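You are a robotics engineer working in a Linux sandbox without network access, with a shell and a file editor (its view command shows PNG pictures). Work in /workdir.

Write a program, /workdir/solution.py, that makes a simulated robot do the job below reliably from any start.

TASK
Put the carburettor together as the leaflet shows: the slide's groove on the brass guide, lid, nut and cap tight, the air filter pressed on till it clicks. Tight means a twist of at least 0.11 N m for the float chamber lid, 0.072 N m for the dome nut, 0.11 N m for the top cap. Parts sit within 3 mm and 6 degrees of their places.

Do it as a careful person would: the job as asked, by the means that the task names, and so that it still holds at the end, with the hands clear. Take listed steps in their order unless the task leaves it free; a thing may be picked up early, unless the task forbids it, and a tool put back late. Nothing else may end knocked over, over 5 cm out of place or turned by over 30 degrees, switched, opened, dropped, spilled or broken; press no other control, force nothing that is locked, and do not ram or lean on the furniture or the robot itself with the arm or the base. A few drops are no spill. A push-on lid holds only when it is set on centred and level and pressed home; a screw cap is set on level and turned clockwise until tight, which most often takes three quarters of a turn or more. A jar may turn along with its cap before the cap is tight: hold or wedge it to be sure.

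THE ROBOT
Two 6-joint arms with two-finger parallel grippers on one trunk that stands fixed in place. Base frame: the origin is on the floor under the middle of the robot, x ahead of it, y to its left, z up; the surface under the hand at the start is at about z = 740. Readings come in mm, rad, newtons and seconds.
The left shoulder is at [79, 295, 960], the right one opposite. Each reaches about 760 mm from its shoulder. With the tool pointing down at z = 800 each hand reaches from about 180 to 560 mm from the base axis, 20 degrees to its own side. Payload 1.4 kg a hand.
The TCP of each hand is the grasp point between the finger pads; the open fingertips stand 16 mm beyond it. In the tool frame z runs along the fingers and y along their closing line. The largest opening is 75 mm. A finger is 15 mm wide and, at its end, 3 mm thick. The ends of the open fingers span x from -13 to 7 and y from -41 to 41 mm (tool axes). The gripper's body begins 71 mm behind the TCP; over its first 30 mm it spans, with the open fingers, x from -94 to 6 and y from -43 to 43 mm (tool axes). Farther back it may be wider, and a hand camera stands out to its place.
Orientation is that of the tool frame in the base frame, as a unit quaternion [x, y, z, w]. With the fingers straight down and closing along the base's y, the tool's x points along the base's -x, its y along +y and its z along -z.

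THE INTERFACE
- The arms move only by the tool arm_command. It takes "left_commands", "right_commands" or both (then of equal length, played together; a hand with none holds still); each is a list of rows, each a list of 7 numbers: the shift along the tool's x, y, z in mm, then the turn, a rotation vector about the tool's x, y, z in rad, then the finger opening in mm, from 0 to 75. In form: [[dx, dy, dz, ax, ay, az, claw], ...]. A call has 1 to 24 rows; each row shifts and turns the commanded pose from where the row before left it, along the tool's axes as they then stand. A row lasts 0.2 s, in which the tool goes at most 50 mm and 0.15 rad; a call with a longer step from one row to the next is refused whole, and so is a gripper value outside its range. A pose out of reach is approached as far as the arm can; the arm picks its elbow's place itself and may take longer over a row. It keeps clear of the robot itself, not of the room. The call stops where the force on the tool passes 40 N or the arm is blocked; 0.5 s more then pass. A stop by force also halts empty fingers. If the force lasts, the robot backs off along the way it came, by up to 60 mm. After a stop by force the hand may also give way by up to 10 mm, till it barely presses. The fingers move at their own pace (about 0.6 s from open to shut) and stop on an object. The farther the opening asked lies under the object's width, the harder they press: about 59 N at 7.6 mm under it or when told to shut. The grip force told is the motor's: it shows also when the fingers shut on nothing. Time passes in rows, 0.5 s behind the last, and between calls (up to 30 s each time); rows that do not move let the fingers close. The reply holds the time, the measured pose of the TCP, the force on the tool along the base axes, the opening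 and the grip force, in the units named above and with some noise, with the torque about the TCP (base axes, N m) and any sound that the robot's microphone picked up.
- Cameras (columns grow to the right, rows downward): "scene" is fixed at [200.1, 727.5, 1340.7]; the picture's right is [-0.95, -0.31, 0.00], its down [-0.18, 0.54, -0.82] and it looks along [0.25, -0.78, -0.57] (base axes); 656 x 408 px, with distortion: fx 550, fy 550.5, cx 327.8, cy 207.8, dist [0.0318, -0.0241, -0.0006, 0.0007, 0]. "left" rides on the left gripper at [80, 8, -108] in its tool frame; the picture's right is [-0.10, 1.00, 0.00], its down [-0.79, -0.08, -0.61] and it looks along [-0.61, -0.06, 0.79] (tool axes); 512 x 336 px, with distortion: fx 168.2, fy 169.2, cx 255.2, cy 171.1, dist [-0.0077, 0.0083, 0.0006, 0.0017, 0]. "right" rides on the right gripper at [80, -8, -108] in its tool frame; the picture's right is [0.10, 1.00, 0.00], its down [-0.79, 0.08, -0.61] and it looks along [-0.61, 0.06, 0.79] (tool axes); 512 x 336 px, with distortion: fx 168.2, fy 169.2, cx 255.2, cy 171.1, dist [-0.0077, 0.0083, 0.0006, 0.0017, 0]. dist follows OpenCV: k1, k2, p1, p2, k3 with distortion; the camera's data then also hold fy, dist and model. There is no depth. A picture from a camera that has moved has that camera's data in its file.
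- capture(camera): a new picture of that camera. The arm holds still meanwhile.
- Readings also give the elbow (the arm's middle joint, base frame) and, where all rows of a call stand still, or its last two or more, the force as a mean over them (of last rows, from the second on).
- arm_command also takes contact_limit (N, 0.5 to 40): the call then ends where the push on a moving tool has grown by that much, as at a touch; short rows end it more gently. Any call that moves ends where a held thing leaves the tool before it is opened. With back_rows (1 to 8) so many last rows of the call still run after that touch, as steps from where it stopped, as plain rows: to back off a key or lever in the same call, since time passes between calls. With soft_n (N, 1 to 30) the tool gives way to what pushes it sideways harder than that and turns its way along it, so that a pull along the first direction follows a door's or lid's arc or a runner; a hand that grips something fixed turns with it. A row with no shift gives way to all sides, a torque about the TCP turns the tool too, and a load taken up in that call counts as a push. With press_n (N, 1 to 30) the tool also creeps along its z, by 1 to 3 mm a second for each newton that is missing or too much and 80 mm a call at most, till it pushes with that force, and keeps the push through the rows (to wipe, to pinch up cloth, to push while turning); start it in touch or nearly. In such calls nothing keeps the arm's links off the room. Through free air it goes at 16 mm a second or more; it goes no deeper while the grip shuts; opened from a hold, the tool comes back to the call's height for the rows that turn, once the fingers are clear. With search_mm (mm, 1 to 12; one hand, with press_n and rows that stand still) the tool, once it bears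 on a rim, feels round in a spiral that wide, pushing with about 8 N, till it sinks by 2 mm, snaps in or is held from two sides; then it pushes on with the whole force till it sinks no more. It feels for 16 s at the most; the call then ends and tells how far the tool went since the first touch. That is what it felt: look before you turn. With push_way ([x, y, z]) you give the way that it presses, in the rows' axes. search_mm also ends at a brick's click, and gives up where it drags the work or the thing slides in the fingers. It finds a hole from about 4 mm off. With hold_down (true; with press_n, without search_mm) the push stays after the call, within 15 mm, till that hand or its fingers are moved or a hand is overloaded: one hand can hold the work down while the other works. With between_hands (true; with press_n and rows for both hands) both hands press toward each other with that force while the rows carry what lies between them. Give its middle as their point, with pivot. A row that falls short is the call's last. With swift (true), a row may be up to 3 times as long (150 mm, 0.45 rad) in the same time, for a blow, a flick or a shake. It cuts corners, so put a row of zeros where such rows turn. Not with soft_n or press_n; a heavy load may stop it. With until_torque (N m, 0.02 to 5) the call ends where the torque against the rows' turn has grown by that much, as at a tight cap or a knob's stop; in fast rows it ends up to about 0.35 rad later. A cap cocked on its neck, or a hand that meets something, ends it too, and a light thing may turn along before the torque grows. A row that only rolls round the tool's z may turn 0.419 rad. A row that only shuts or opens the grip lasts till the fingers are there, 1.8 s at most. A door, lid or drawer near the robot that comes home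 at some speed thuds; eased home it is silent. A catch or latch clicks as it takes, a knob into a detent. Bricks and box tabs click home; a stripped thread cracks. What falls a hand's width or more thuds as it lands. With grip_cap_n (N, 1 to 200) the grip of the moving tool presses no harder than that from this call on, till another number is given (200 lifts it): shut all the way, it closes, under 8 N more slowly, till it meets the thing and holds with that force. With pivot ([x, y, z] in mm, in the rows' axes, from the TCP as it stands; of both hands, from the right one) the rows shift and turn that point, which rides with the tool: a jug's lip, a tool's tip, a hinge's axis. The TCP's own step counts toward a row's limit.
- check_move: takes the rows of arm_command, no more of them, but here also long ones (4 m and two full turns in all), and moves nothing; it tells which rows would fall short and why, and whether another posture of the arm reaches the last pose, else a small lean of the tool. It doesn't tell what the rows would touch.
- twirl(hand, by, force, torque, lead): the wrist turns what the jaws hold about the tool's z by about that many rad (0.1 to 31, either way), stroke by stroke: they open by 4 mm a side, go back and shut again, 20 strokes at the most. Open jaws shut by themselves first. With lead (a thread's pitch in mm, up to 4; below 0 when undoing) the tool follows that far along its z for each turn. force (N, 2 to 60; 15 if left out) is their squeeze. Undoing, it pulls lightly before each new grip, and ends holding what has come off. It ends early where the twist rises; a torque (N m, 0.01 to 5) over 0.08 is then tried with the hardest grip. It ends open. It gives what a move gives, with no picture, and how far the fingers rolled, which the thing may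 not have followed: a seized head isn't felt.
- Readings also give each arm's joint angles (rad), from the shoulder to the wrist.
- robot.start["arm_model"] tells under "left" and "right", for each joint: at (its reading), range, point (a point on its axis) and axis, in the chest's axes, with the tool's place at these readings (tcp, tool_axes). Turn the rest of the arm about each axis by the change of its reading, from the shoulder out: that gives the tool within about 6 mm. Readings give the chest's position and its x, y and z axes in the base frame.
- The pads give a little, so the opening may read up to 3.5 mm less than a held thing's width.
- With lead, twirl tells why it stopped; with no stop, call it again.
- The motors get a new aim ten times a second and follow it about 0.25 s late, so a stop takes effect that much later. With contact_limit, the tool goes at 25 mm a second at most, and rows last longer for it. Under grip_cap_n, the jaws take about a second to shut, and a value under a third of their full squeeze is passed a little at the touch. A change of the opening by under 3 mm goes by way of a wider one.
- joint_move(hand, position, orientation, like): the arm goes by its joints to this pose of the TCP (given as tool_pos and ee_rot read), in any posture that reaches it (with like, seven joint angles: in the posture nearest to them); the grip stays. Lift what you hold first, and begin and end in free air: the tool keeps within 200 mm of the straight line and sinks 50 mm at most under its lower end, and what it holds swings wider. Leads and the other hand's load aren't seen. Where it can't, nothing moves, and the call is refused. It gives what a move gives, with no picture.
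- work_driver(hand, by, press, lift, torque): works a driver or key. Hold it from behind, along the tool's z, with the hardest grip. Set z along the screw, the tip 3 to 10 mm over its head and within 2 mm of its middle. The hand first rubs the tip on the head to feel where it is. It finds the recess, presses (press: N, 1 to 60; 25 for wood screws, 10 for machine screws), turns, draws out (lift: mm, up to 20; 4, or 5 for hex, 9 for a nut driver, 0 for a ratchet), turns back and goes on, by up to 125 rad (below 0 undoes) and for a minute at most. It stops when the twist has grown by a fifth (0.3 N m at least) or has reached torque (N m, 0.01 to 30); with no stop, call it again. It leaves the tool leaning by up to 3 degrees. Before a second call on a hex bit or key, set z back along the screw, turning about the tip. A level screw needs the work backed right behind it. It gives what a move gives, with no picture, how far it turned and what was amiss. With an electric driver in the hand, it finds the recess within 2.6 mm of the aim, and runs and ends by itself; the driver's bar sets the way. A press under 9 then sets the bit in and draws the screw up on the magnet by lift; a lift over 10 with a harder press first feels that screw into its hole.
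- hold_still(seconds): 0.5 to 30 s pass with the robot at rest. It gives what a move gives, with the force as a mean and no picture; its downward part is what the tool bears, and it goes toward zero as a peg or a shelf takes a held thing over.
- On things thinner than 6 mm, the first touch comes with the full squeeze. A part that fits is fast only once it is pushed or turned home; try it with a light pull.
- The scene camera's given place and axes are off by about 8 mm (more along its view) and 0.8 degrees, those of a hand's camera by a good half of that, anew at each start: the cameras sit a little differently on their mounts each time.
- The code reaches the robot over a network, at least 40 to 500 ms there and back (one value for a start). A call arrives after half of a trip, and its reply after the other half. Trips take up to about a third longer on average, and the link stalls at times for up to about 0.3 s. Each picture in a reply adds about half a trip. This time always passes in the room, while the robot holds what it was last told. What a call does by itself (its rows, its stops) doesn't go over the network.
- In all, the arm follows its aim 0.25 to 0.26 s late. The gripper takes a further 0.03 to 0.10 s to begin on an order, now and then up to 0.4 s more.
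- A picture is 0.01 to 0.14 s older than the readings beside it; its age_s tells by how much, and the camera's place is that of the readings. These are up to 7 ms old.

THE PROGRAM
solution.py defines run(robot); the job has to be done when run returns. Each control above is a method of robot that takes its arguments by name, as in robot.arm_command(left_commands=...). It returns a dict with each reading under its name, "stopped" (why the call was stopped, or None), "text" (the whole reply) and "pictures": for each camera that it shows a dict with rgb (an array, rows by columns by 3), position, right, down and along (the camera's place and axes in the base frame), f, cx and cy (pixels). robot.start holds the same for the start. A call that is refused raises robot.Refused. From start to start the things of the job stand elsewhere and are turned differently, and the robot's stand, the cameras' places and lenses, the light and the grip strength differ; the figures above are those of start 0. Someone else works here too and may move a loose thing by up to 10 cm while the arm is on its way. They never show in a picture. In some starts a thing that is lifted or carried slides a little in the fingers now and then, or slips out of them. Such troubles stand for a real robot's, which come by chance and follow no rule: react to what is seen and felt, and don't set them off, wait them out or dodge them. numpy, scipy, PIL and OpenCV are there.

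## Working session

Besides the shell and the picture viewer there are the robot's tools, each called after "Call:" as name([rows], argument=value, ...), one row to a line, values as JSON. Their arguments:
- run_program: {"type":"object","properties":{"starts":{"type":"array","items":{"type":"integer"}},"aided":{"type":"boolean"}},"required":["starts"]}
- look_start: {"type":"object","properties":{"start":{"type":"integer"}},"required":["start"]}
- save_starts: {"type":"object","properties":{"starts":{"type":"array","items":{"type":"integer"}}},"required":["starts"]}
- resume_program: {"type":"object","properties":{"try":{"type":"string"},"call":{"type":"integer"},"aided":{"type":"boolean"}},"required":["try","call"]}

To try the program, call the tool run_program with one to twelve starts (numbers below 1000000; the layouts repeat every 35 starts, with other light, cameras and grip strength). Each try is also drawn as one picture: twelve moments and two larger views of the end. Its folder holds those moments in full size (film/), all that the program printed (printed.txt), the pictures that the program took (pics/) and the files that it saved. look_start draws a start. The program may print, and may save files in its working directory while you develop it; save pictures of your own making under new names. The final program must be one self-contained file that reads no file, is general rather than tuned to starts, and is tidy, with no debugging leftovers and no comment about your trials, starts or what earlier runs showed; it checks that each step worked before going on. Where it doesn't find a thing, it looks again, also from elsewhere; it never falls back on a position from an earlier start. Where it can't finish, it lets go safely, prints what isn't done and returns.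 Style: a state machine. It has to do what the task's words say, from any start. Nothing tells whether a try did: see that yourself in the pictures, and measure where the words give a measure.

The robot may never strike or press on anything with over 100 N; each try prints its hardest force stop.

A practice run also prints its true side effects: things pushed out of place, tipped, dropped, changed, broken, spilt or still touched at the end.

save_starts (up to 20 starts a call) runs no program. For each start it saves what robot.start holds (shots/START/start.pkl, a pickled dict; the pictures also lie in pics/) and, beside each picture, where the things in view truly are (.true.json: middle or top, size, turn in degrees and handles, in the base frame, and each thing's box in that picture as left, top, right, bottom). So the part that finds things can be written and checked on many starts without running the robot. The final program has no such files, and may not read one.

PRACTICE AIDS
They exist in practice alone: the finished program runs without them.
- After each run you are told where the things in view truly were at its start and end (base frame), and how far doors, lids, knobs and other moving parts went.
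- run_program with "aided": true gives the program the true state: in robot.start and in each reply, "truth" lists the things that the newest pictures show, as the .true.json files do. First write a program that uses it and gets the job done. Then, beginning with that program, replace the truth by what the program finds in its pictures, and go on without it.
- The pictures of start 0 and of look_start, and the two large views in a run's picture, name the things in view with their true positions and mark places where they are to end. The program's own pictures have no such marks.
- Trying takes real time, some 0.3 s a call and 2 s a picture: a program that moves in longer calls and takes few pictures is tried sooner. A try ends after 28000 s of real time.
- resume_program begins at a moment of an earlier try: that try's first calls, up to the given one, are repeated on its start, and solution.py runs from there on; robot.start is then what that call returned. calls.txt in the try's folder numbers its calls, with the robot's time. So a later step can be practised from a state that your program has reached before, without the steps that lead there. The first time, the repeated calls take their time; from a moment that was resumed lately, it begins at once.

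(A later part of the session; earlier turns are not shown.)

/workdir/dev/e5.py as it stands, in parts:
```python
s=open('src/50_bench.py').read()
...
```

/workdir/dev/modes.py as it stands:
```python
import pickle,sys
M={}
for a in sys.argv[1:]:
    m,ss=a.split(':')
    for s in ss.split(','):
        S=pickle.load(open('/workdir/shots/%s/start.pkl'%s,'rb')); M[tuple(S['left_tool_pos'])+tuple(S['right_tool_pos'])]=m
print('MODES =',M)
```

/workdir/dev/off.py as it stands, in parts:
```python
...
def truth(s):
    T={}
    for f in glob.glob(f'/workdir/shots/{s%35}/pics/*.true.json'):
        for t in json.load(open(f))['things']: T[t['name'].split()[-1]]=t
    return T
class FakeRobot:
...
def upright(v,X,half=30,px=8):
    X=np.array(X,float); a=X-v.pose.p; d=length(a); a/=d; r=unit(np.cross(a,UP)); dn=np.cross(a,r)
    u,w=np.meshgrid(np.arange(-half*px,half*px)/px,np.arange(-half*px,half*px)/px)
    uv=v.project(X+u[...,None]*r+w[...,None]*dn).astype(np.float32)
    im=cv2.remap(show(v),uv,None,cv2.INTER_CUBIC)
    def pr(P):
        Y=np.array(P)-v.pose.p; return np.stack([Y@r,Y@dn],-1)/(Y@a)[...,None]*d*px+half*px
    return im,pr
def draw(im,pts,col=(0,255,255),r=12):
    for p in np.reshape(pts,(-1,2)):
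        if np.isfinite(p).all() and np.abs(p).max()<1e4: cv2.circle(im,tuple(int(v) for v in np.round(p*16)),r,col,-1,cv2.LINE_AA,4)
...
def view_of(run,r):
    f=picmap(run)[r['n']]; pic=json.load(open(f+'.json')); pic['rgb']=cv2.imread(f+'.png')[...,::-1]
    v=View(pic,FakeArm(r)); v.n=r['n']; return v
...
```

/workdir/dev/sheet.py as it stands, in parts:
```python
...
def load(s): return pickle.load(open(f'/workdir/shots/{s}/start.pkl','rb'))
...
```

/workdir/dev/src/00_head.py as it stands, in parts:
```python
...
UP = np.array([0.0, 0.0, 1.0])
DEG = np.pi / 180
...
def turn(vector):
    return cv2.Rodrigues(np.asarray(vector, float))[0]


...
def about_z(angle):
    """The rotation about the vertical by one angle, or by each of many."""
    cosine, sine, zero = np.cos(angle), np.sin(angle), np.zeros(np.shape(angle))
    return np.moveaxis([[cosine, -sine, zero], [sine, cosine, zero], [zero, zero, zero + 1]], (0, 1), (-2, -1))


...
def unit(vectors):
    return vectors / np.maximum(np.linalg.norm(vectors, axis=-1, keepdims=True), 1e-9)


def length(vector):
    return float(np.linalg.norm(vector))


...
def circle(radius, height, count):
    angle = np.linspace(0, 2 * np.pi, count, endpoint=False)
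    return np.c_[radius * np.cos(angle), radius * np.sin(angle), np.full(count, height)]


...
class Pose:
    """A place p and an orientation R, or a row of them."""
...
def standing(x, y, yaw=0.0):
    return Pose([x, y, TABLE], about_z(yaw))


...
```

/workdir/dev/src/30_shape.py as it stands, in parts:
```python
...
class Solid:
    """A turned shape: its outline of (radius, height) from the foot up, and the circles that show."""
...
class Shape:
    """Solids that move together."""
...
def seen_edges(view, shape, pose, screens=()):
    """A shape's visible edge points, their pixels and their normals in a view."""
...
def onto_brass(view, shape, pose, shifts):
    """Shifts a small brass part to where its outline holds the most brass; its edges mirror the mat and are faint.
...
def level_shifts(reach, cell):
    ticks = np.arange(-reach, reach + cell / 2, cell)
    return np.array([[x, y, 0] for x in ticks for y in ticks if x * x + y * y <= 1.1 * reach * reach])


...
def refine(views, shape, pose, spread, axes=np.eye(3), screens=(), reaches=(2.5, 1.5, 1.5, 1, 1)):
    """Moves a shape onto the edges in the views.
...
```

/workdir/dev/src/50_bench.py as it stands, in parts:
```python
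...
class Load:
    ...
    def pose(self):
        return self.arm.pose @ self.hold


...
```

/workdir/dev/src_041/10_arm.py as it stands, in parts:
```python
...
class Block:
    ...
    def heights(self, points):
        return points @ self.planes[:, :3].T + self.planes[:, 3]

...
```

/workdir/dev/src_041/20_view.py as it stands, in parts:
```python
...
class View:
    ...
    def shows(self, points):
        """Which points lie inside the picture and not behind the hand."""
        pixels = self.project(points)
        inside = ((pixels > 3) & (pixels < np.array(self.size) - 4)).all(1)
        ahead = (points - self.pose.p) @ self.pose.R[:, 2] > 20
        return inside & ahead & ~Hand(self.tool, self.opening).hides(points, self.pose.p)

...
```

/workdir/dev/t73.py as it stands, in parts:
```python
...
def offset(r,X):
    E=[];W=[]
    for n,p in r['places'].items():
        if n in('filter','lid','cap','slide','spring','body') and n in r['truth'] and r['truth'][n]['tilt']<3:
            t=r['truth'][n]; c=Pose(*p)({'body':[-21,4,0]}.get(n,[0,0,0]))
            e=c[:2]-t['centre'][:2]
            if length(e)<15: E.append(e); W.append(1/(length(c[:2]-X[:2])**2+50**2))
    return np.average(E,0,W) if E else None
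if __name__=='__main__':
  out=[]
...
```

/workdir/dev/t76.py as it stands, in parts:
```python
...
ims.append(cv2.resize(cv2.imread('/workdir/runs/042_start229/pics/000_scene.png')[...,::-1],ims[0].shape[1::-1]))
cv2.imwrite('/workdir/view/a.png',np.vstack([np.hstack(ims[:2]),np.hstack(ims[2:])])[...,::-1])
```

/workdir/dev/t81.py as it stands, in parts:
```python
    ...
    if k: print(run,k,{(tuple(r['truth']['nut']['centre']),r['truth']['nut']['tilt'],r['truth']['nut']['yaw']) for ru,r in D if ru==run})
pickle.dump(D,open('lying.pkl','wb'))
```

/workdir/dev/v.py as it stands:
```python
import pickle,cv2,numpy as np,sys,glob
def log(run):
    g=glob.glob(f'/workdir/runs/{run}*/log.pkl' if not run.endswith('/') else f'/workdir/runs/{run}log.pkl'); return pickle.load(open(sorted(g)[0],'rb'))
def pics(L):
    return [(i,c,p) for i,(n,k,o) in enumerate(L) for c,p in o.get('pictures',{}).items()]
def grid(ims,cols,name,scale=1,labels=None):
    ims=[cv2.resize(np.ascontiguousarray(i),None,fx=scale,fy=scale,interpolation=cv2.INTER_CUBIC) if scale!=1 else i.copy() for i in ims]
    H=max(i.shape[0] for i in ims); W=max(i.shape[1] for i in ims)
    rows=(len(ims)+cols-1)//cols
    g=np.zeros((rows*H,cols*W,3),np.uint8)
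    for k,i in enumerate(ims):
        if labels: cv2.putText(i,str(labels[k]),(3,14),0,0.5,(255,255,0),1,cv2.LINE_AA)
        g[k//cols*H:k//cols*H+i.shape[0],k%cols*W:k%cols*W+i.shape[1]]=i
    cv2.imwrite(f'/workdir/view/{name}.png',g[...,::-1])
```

```bash
cd /workdir/dev; cat > t82.py <<'E'
from off import *
from t73 import offset
D=pickle.load(open('lying.pkl','rb')); ims=[]; out=[]
for run,r in D:
    t=r['truth']['nut']; v=view_of(run,r); o=offset(r,np.array(t['centre'])); X=np.array(t['centre'])+np.r_[o,0]
    if not v.shows(np.array([X]))[0] or length(v.pose.p-X)>215: continue
    out.append((run,r,X,t['yaw']))
pickle.dump(out,open('lying2.pkl','wb')); print(len(out))
for run,r,X,yaw in out[::max(1,len(out)//32)][:32]:
    v=view_of(run,r); im,pr=upright(v,X,18,4)
    v.rgb=np.dstack([np.clip(v.yellow/0.8,0,1)**(1/.75)*255]*3); y,_=upright(v,X,18,4)
    a=(yaw+90)*DEG; draw(y,pr(X+np.outer(np.arange(11,17),[np.cos(a),np.sin(a),0])),(255,0,255),16)
    cv2.putText(im,run[1:3]+'/'+run[9:]+' %d'%r['n'],(2,12),0,.4,(255,255,0)); ims.append(np.hstack([im,y]))
ims+=[ims[0]*0]*(-len(ims)%4)
cv2.imwrite('/workdir/view/a.png',np.vstack([np.hstack(ims[i:i+4]) for i in range(0,len(ims),4)])[...,::-1])
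E
python t82.py
```

```text
Traceback (most recent call last):
  File "/workdir/dev/t82.py", line 5, in <module>
    t=r['truth']['nut']; v=view_of(run,r); o=offset(r,np.array(t['centre'])); X=np.array(t['centre'])+np.r_[o,0]
                                                                                ~~~~~~~~~~~~~~~~~~~~~^~~~~~~~~~~
ValueError: operands could not be broadcast together with shapes (3,) (2,) 
```

View /workdir/view/a.png

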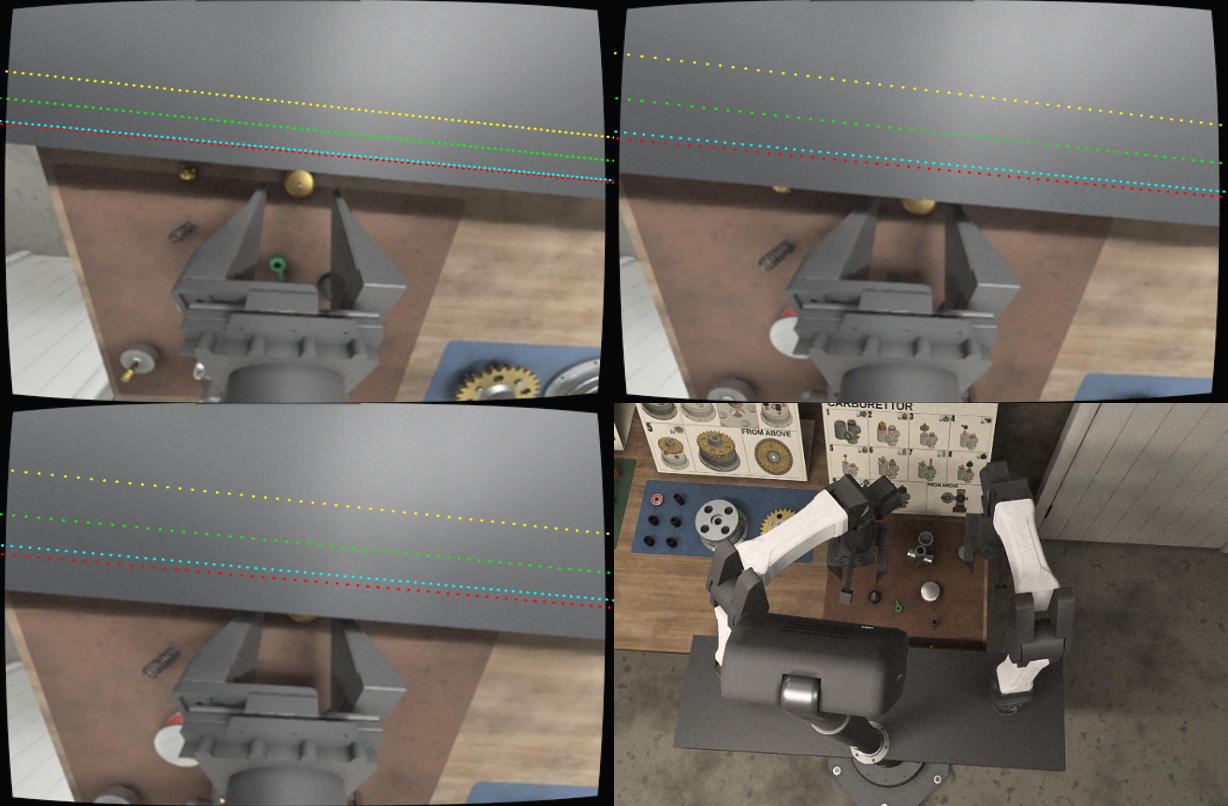

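```bash
cd /workdir/dev; sed -i "s/X=np.array(t\['centre'\])+np.r_\[o,0\]/X=np.array(t['centre'])+np.r_[(0,0) if o is None else o,0]; /; s/;  *$//" t82.py; sed -i "s/    if not v.shows/    if o is None or not v.shows/" t82.py; python t82.py
```

```text
50
```

View /workdir/view/a.png

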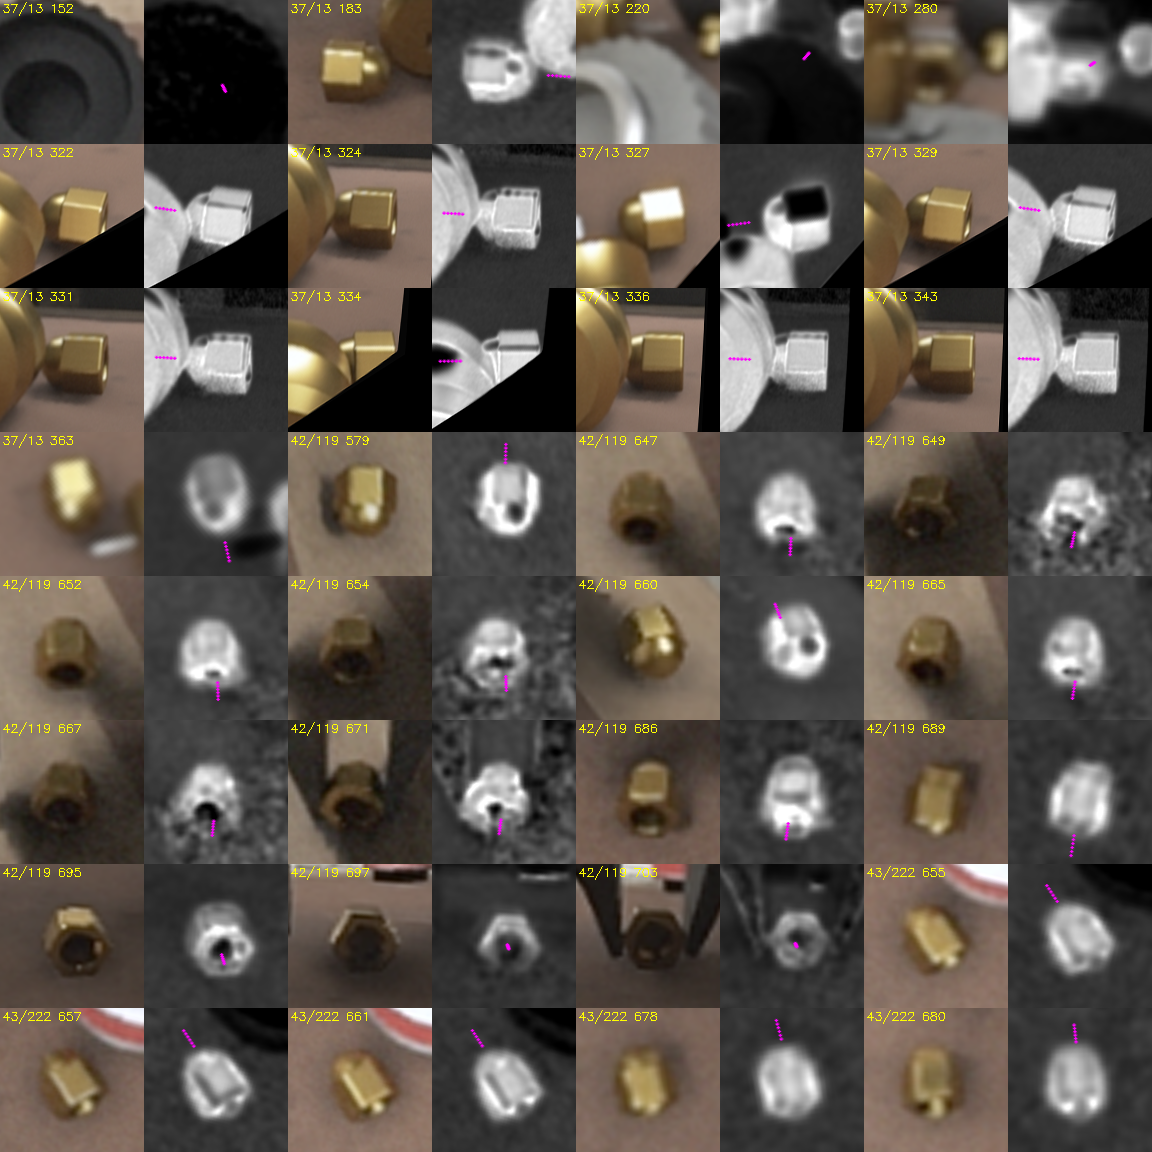

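```bash
cd /workdir/dev; grep -n "def circle" -A5 src/00_head.py; python -c "
from off import *
print(truth(0)['nut'])"; cat > t83.py <<'E'
from t73 import *
class Hexagon(Solid):
    def moved(self, pose):
        return Hexagon(np.c_[self.radii, self.heights], self.rims, pose @ self.at)
    def holds(self, points):
        local = (points - self.at.p) @ self.at.R
        return (((local @ circle(1, 0, 6).T).max(-1) < self.radii[0] - 0.3) & (np.abs(local[..., 2] - self.heights.mean()) < self.heights[-1] / 2 - 0.3))
    def edges(self, eye):
        feet = circle(self.radii[0] / np.cos(30 * DEG), 0, 6) @ about_z(30 * DEG)
        tops = feet + UP * self.heights[-1]
        starts, ends = np.vstack([feet, feet, tops]), np.vstack([tops, np.roll(feet, 1, 0), np.roll(tops, 1, 0)])
        hole=circle(HOLE,0,20)
        points = np.vstack([np.linspace(starts, ends, 8)[1:-1].reshape(-1, 3),hole])
        return self.at(points), np.vstack([np.tile(unit(ends - starts), (6, 1)),unit(np.cross(UP,hole))]) @ self.at.R.T
HOLE=4.2
def model(r=7.0,h=9.8,d=6.3):
    return Shape([Hexagon([(r,0),(r,h)]),Solid([(d*np.cos(a),16.3-d+d*np.sin(a)) for a in np.linspace(0,np.pi/2,9)])])
def lying(S): 
    R=turn([0,np.pi/2,0]); return Shape([s.moved(Pose([-8,0,7.0],R)) for s in S.solids])
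L=pickle.load(open('lying2.pkl','rb'))
def tyaw(run,yaw): return (yaw+(-90 if '119' in run else 90))*DEG
if __name__=='__main__':
    S=lying(model()); ims=[]
    for run,r,X,yaw in [L[i] for i in (1,4,5,6,8,12,13,14,18,19,22,23,24,25,27,28,30,31,35,40,44,46,48,49)]:
        v=view_of(run,r); P=standing(*X[:2],tyaw(run,yaw)); P=onto_brass(v,S,P,level_shifts(5,.5))[0]
        P,sh=refine([v],S,P,(2,2,0,0,0,10),reaches=(1.5,1,1))
        im,pr=upright(v,X,14,7); draw(im,pr(P(seen_edges(v,S,P)[0])),r=10); cv2.putText(im,run[1:3]+'/'+run[9:]+' %d %.2f'%(r['n'],sh),(2,12),0,.4,(255,255,0)); ims.append(im)
    cv2.imwrite('/workdir/view/a.png',np.vstack([np.hstack(ims[i:i+6]) for i in range(0,len(ims),6)])[...,::-1])
E
python t83.py
```

```text
62:def circle(radius, height, count):
63-    angle = np.linspace(0, 2 * np.pi, count, endpoint=False)
64-    return np.c_[radius * np.cos(angle), radius * np.sin(angle), np.full(count, height)]
65-
66-
67-def disc(radius):
{'name': 'dome nut', 'centre': [509.0, 177.0, 748.0], 'size': [16.0, 14.0, 16.0], 'yaw': 75.0, 'tilt': 0, 'foot_top_z': [740.0, 756.0], 'box': [239, 162, 245, 169]}
```

View /workdir/view/a.png

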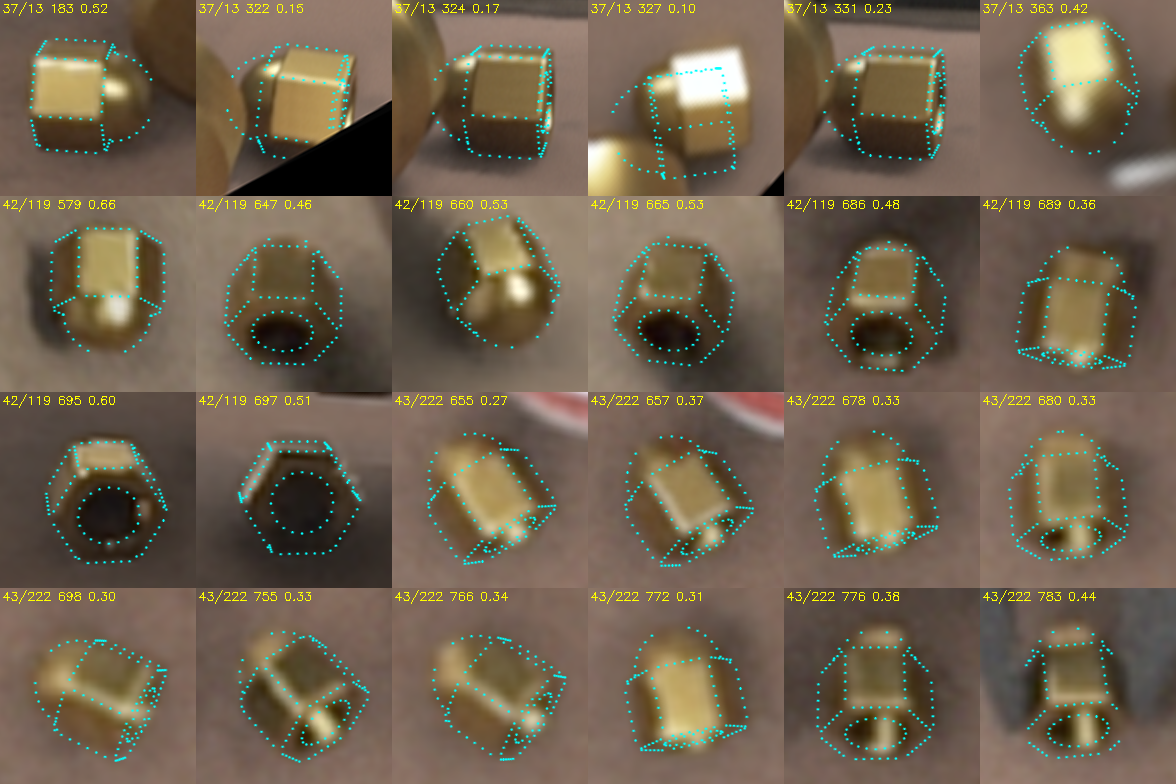

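```bash
cd /workdir/dev; ls; wc -l src/*.py; ls /workdir; cat /workdir/mk.sh; cat final.py
```

```text
body.npy
bodyP.pkl
cal0.pkl
cal1.pkl
cal13.pkl
cal16.pkl
cal17.pkl
cal19.pkl
cal20.pkl
cal21.pkl
cal23.pkl
cal31.pkl
cal33.pkl
cal9.pkl
common.py
devlog.py
devtest.py
e1.py
e10.py
e11.py
e12.py
e13.py
e14.py
e15.py
e16.py
e2.py
e20.py
e21.py
e3.py
e4.py
e5.py
e6.py
e7.py
e8.py
e9.py
ed.py
filt.pkl
final.py
final_041.py
fing.py
flex.py
groove.pkl
groovef.pkl
ground0.pkl
ground1.pkl
ground13.pkl
ground16.pkl
ground17.pkl
ground19.pkl
ground20.pkl
ground21.pkl
ground23.pkl
ground31.pkl
ground33.pkl
ground9.pkl
kin.py
leaf.py
lib0.py
lying.pkl
lying2.pkl
meas.py
modes.py
nutviews.pkl
o1.txt
o2.txt
off.py
places0.pkl
places1.pkl
places13.pkl
places16.pkl
places17.pkl
places19.pkl
places20.pkl
places21.pkl
places23.pkl
places31.pkl
places33.pkl
places9.pkl
poses005.pkl
poses006.pkl
sheet.py
slam0.py
snaps.py
spout.pkl
spout2.pkl
src
src_036
src_037
src_038
src_039
src_041
src_old
t1.py
t10.py
t11.py
t12.py
t13.py
t14.py
t15.py
t16.py
t17.py
t18.py
t19.py
t2.py
t20.py
t21.py
t22.py
t23.py
t24.py
t25.py
t26.py
t27.py
t28.py
t29.py
t3.py
t30.py
t31.py
t32.py
t33.py
t34.py
t35.py
t36.py
t37.py
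t38.py
t39.py
t4.py
t40.py
t41.py
t42.py
t43.py
t44.py
t45.py
t46.py
t47.py
t48.py
t49.py
t5.py
t50.py
t51.py
t52.py
t53.py
t54.py
t55.py
t56.py
t57.py
t58.py
t59.py
t6.py
t60.py
t61.py
t62.py
t63.py
t64.py
t65.py
t66.py
t67.py
t68.py
t69.py
t7.py
t70.py
t71.py
t72.py
t73.py
t74.py
t75.py
t76.py
t77.py
t78.py
t79.py
t8.py
t80.py
t81.py
t82.py
t83.py
t9.py
v.py
views0.pkl
x.py
   125 src/00_head.py
   445 src/10_arm.py
   258 src/20_view.py
   229 src/30_shape.py
   239 src/40_parts.py
   386 src/50_bench.py
   326 src/60_plan.py
   684 src/70_job.py
  2692 total
dev
mk.sh
pics
runs
shots
solution.py
start0
view
#!/bin/bash
# mk.sh [checkpoint] [mode:starts ...]: development build
cd /workdir; cat dev/src/*.py dev/devlog.py dev/devtest.py > solution.py; echo "RESUME = '$1'" >> solution.py; shift; python dev/modes.py "$@" >> solution.py; python -m py_compile solution.py && rm -rf __pycache__
import glob,re,ast,collections
s=''.join(open(f).read() for f in sorted(glob.glob('/workdir/dev/src/*.py')))
s='\n'.join(l for l in s.split('\n') if not l.rstrip().endswith('#dev'))
s=re.sub(r'\n+(# -{20,})',r'\n\n\n\1',s); s=re.sub(r'\n{4,}','\n\n\n',s).rstrip()+'\n'
open('/workdir/solution.py','w').write(s); T=ast.parse(s)
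for i,l in enumerate(s.split('\n'),1):
    if len(l)>120 or l!=l.rstrip(): print('long/space',i,len(l),l[:60])
use=collections.Counter(); defs=[]
for n in ast.walk(T):
    if isinstance(n,ast.Name): use[n.id]+=isinstance(n.ctx,ast.Load); defs+=[n.id]*isinstance(n.ctx,ast.Store)
    if isinstance(n,ast.Attribute): use[n.attr]+=isinstance(n.ctx,ast.Load); defs+=[n.attr]*isinstance(n.ctx,ast.Store)
    if isinstance(n,(ast.FunctionDef,ast.ClassDef)): defs.append(n.name)
    if isinstance(n,ast.alias): defs.append(n.asname or n.name)
    if isinstance(n,ast.FunctionDef):
        loads={m.id for m in ast.walk(n) if isinstance(m,ast.Name) and isinstance(m.ctx,ast.Load)}
        un=[a for a in [m.id for m in ast.walk(n) if isinstance(m,ast.Name) and isinstance(m.ctx,ast.Store)]+[a.arg for a in n.args.args] if a not in loads and a not in('_','self')]
        if un: print('unused in',n.name,un)
print('never read:',sorted({d for d in defs if not use[d] and not d.startswith('_') and not use[d.upper()]}))
import builtins; known=set(defs)|set(dir(builtins))|{a.arg for n in ast.walk(T) if isinstance(n,ast.arguments) for a in n.args+[x for x in(n.vararg,n.kwarg) if x]}|{n.name for n in ast.walk(T) if isinstance(n,ast.ExceptHandler)}
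print('undefined:',{n.id for n in ast.walk(T) if isinstance(n,ast.Name)}-known); print(len(s.split('\n')),'lines')
```

```bash
cd /workdir/dev; cat t83.py; cat src/30_shape.py
```

```text
from t73 import *
class Hexagon(Solid):
    def moved(self, pose):
        return Hexagon(np.c_[self.radii, self.heights], self.rims, pose @ self.at)
    def holds(self, points):
        local = (points - self.at.p) @ self.at.R
        return (((local @ circle(1, 0, 6).T).max(-1) < self.radii[0] - 0.3) & (np.abs(local[..., 2] - self.heights.mean()) < self.heights[-1] / 2 - 0.3))
    def edges(self, eye):
        feet = circle(self.radii[0] / np.cos(30 * DEG), 0, 6) @ about_z(30 * DEG)
        tops = feet + UP * self.heights[-1]
        starts, ends = np.vstack([feet, feet, tops]), np.vstack([tops, np.roll(feet, 1, 0), np.roll(tops, 1, 0)])
        hole=circle(HOLE,0,20)
        points = np.vstack([np.linspace(starts, ends, 8)[1:-1].reshape(-1, 3),hole])
        return self.at(points), np.vstack([np.tile(unit(ends - starts), (6, 1)),unit(np.cross(UP,hole))]) @ self.at.R.T
HOLE=4.2
def model(r=7.0,h=9.8,d=6.3):
    return Shape([Hexagon([(r,0),(r,h)]),Solid([(d*np.cos(a),16.3-d+d*np.sin(a)) for a in np.linspace(0,np.pi/2,9)])])
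def lying(S): 
    R=turn([0,np.pi/2,0]); return Shape([s.moved(Pose([-8,0,7.0],R)) for s in S.solids])
L=pickle.load(open('lying2.pkl','rb'))
def tyaw(run,yaw): return (yaw+(-90 if '119' in run else 90))*DEG
if __name__=='__main__':
    S=lying(model()); ims=[]
    for run,r,X,yaw in [L[i] for i in (1,4,5,6,8,12,13,14,18,19,22,23,24,25,27,28,30,31,35,40,44,46,48,49)]:
        v=view_of(run,r); P=standing(*X[:2],tyaw(run,yaw)); P=onto_brass(v,S,P,level_shifts(5,.5))[0]
        P,sh=refine([v],S,P,(2,2,0,0,0,10),reaches=(1.5,1,1))
        im,pr=upright(v,X,14,7); draw(im,pr(P(seen_edges(v,S,P)[0])),r=10); cv2.putText(im,run[1:3]+'/'+run[9:]+' %d %.2f'%(r['n'],sh),(2,12),0,.4,(255,255,0)); ims.append(im)
    cv2.imwrite('/workdir/view/a.png',np.vstack([np.hstack(ims[i:i+6]) for i in range(0,len(ims),6)])[...,::-1])
# ---------------------------------------------------------------- fitting outlines

class Solid:
    """A turned shape: its outline of (radius, height) from the foot up, and the circles that show."""

    def __init__(self, outline, rims=(), at=None):
        self.radii, self.heights = np.array(outline, float).T
        self.heights = self.heights + 1e-6 * np.arange(len(outline))
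        self.rims, self.at = rims, at or Pose()
        rings = []
        for ends in zip(outline, outline[1:]):
            for radius, height in np.linspace(*ends, int(length(np.subtract(*ends)) / 4) + 2):
                rings.append(circle(radius, height, int(1.6 * radius) + 3))
        self.skin = self.at(np.vstack(rings))

    def moved(self, pose):
        return Solid(np.c_[self.radii, self.heights], self.rims, pose @ self.at)

    def holds(self, points):
        local, margin = (points - self.at.p) @ self.at.R, 0.3
        height = local[..., 2]
        return ((height > self.heights[0] + margin) & (height < self.heights[-1] - margin)
                & (np.hypot(local[..., 0], local[..., 1]) < np.interp(height, self.heights, self.radii) - margin))

    def edges(self, eye):
        """Points and tangents of the rims and of the outline as seen from eye."""
        eye = self.at.inverse()(eye)
        points, tangents = [np.zeros((0, 3))], [np.zeros((0, 3))]
        for radius, height in self.rims:
            points.append(circle(radius, height, int(12 + 2.6 * radius)))
            tangents.append(unit(np.cross(UP, points[-1])))
        for i in range(len(self.radii) - 1):
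            out, up = np.diff(self.radii[i:i + 2])[0], np.diff(self.heights[i:i + 2])[0]
            if up < 0.5:
                continue
            count = int(np.ceil(np.hypot(out, up) / 1.5))
            share = (np.arange(count) + 0.5) / count
            radius, height = self.radii[i] + out * share, self.heights[i] + up * share
            cosine = (radius + out / up * (eye[2] - height)) / max(np.hypot(*eye[:2]), 1e-6)
            radius, height, cosine = (values[np.abs(cosine) < 1] for values in (radius, height, cosine))
            for side in (-1, 1):
                angle = heading(eye) + side * np.arccos(cosine)
                points.append(np.c_[radius * np.cos(angle), radius * np.sin(angle), height])
                tangents.append(unit(np.c_[out * np.cos(angle), out * np.sin(angle), np.full(len(angle), up)]))
        return self.at(np.vstack(points)), np.vstack(tangents) @ self.at.R.T


class Shape:
    """Solids that move together."""

    STEPS = np.array([0.7, 1.5, 2.5, 4, 6, 8, 11, 14, 18, 23, 29, 36, 44, 54, 66, 80])

    def __init__(self, solids):
        self.solids = solids
        self.skin = np.vstack([solid.skin for solid in solids])
        self.radius = float(np.hypot(*self.skin[:, :2].T).max())
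        self.height = float(self.skin[:, 2].max())

    def hides(self, points, eye):
        probes = points[:, None] + unit(eye - points)[:, None] * self.STEPS[:, None]
        return np.any([solid.holds(probes).any(1) for solid in self.solids], 0)

    def edges(self, eye):
        points, tangents = (np.vstack(values) for values in zip(*[solid.edges(eye) for solid in self.solids]))
        seen = ~self.hides(points, eye)
        return points[seen], tangents[seen]


def seen_edges(view, shape, pose, screens=()):
    """A shape's visible edge points, their pixels and their normals in a view."""
    points, tangents = shape.edges(pose.inverse()(view.pose.p))
    world = pose(points)
    pixels = view.project(world)
    along = unit(view.project(world + 0.2 * tangents @ pose.R.T) - pixels)
    seen = view.shows(world)
    for screen, place in screens:
        if length((place.p - pose.p)[:2]) < screen.radius + shape.radius + 80:
            seen &= ~screen.hides(place.inverse()(world), place.inverse()(view.pose.p))
    return points[seen], pixels[seen], np.c_[-along[seen, 1], along[seen, 0]]


def edge_strength(view, pixels, normals):
    """How sharply the colour changes across the normals, and along them."""
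    slopes = view.sample(view.slopes[0], pixels), view.sample(view.slopes[1], pixels)
    x, y = normals[..., :1], normals[..., 1:]
    return (np.linalg.norm(slopes[0] * x + slopes[1] * y, axis=-1),
            np.linalg.norm(slopes[1] * x - slopes[0] * y, axis=-1))


def edge_score(view, pixels, normals):
    across, along = edge_strength(view, pixels, normals)
    return np.tanh(across / 0.1) - np.tanh(along / 0.1)


def edge_totals(views, shape, pose, others, screens=()):
    """How well the shape lies on the views' edges at each of other poses near the given one."""
    totals = np.zeros(len(others.p))
    for view in views:
        points, _, normals = seen_edges(view, shape, pose, screens)
        if len(points) > 10:
            totals += edge_score(view, view.project(others(points)), normals).sum(1)
    return totals


def best_of(views, shape, pose, others, screens=()):
    totals = edge_totals(views, shape, pose, others, screens)
    return others[totals.argmax()] if totals.any() else pose


def onto_brass(view, shape, pose, shifts):
    """Shifts a small brass part to where its outline holds the most brass; its edges mirror the mat and are faint.

    Returns the pose and the share of brass, or the given pose and 0 where too little shows."""
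    brass = cv2.morphologyEx(np.clip((view.yellow - 0.38) / 0.2, 0, 1), cv2.MORPH_CLOSE, disc(3))
    hull, middle = ConvexHull(view.project(pose(shape.skin))), pose([[0, 0, shape.height / 2]])
    pixels = hull.min_bound + (hull.max_bound - hull.min_bound) * np.mgrid[0:1:25j, 0:1:25j].reshape(2, -1).T
    pixels = pixels[(pixels @ hull.equations[:, :2].T + hull.equations[:, 2] < 0).all(1)]
    shares = view.sample(brass, pixels + (view.project(middle + shifts) - view.project(middle))[:, None]).mean(1)
    if shares.max() < 0.55:
        return pose, 0.0
    return pose.shifted(np.average(shifts, 0, np.maximum(shares - 0.93 * shares.max(), 0))), shares.max()


def joined(rows):
    return Pose(np.concatenate([row.p for row in rows]), np.concatenate([row.R for row in rows]))


def shifted_by(pose, shifts):
    return Pose(pose.p + shifts, np.tile(pose.R, (len(shifts), 1, 1)))


def turned_by(pose, angles, centre=None):
    """The pose turned by each angle about an upright axis through its own place, or through centre."""
    centre, R = pose.p if centre is None else centre, about_z(angles)
    return Pose(centre + R @ (pose.p - centre), R @ pose.R)


def level_shifts(reach, cell):
    ticks = np.arange(-reach, reach + cell / 2, cell)
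    return np.array([[x, y, 0] for x in ticks for y in ticks if x * x + y * y <= 1.1 * reach * reach])


def edge_misses(view, pixels, normals, reach):
    """How far along its normal each point's nearest clear edge lies, and how much it counts."""
    ticks = np.arange(-reach - 0.5, reach + 0.51, 0.25)
    across, along = edge_strength(view, pixels[:, None] + normals[:, None] * ticks[:, None], normals[:, None])
    middle = across[:, 1:-1]
    peak = (middle >= across[:, :-2]) & (middle > across[:, 2:]) & (middle > 1.3 * along[:, 1:-1])
    worth = peak * np.tanh(middle / 0.12) * np.exp(-0.5 * (ticks[1:-1] / reach) ** 2)
    row, at = np.arange(len(pixels)), worth.argmax(1) + 1
    before, top, after = across[row, at - 1], across[row, at], across[row, at + 1]
    fine = np.clip((after - before) / (2 * (2 * top - before - after) + 1e-9), -0.5, 0.5)
    return ticks[at] + 0.25 * fine, (worth.max(1) > 0) * np.tanh(top / 0.1)


LEVEL = (20, 20, 0, 0, 0, 0)              # a round thing that stands on a known height
LEVEL_TURNED = (20, 20, 0, 0, 0, 200)     # one whose turn shows as well


def refine(views, shape, pose, spread, axes=np.eye(3), screens=(), reaches=(2.5, 1.5, 1.5, 1, 1)):
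    """Moves a shape onto the edges in the views.

    spread tells how far it may stray from the pose along and about axes (turns times LEVER).
    Returns the pose and the share of its edge points that lie on edges."""
    expected = pose
    freedom = np.kron(np.eye(2), axes) * np.array(spread, float)
    share = 0.0
    for reach in reaches:
        rows, misses, worths = [], [], []
        for view in views:
            points, pixels, normals = seen_edges(view, shape, pose, screens)
            if len(points) > 5:
                miss, worth = edge_misses(view, pixels, normals, reach)
                world = pose(points)
                slope = np.stack([((view.project(world + 0.1 * way) - pixels) * normals).sum(1) / 0.1
                                  for way in np.eye(3)], 1)
                rows.append(np.c_[slope, np.cross(world - pose.p, slope) / LEVER] @ freedom)
                misses.append(miss)
                worths.append(worth)
        if not rows:
            return pose, 0.0
        A, miss, worth = np.vstack(rows), np.concatenate(misses), np.concatenate(worths)
        strayed, step = np.linalg.pinv(freedom) @ expected.step_to(pose), np.zeros(6)
        for _ in range(3):
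            left = miss - A @ step
            weight = (worth / (1 + (left / (0.35 * reach)) ** 2) / 0.6 ** 2)[:, None]
            step = np.linalg.solve(A.T @ (weight * A) + np.eye(6), (weight * A).T @ miss - strayed)
        pose = pose.stepped(freedom @ step)
        share = float((worth * (np.abs(left) < 0.6)).sum() / max(len(left), 40))
    return pose, share


# The edges of a finger that its camera sees against the bench, and how far a camera may be off its mount.
FINGER_EDGES = [((7, 2.5, 14), (7, 4.5, 3), 7), ((7.3, 2.6, -1), (6.7, 20.6, -44), 24),
                ((-12, -0.2, 5.8), (-50, 2.5, -35.7), 20)]
MOUNT_SPREAD = np.array([4, 4, 5, 1, 1, 1])


def finger_edges(view, mount):
    """Points on the fingers' edges in the tool frame, their pixels and their normals."""
    lines = [(np.linspace(*edge) + [0, view.opening / 2, 0]) * [1, side, 1]
             for edge in FINGER_EDGES for side in (-1, 1)]
    along = np.vstack([unit(np.gradient(view.project(line, mount), axis=0)) for line in lines])
    points = np.vstack(lines)
    return points, view.project(points, mount), np.c_[-along[:, 1], along[:, 0]]


def fit_mount(views, given):
    """Where the camera truly sits on its hand, from the fingers in its pictures."""
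    shifts = np.mgrid[-10:11, -9:10, -14:15].reshape(3, -1).T.astype(float)
    score = -0.02 * (shifts ** 2).sum(1)
    for view in views[:4]:
        points, _, normals = finger_edges(view, given)
        score += edge_score(view, view.project(points - shifts[:, None], given), normals).sum(1)
    mount = given.shifted(shifts[score.argmax()])
    for reach in (2, 2, 1.5, 1, 1):
        rows, misses = [np.diag(1 / MOUNT_SPREAD)], [-given.step_to(mount) / MOUNT_SPREAD]
        for view in views:
            points, pixels, normals = finger_edges(view, mount)
            miss, worth = edge_misses(view, pixels, normals, reach)
            weight = np.sqrt(worth / (1 + (miss / (0.3 * reach)) ** 2) / len(views)) / 0.5
            slope = [((view.project(points, mount.stepped(0.01 * way)) - pixels) * normals).sum(1) / 0.01
                     for way in np.eye(6)]
            rows.append((slope * weight).T)
            misses.append(miss * weight)
        mount = mount.stepped(np.linalg.lstsq(np.vstack(rows), np.concatenate(misses), rcond=None)[0])
    return mount
```

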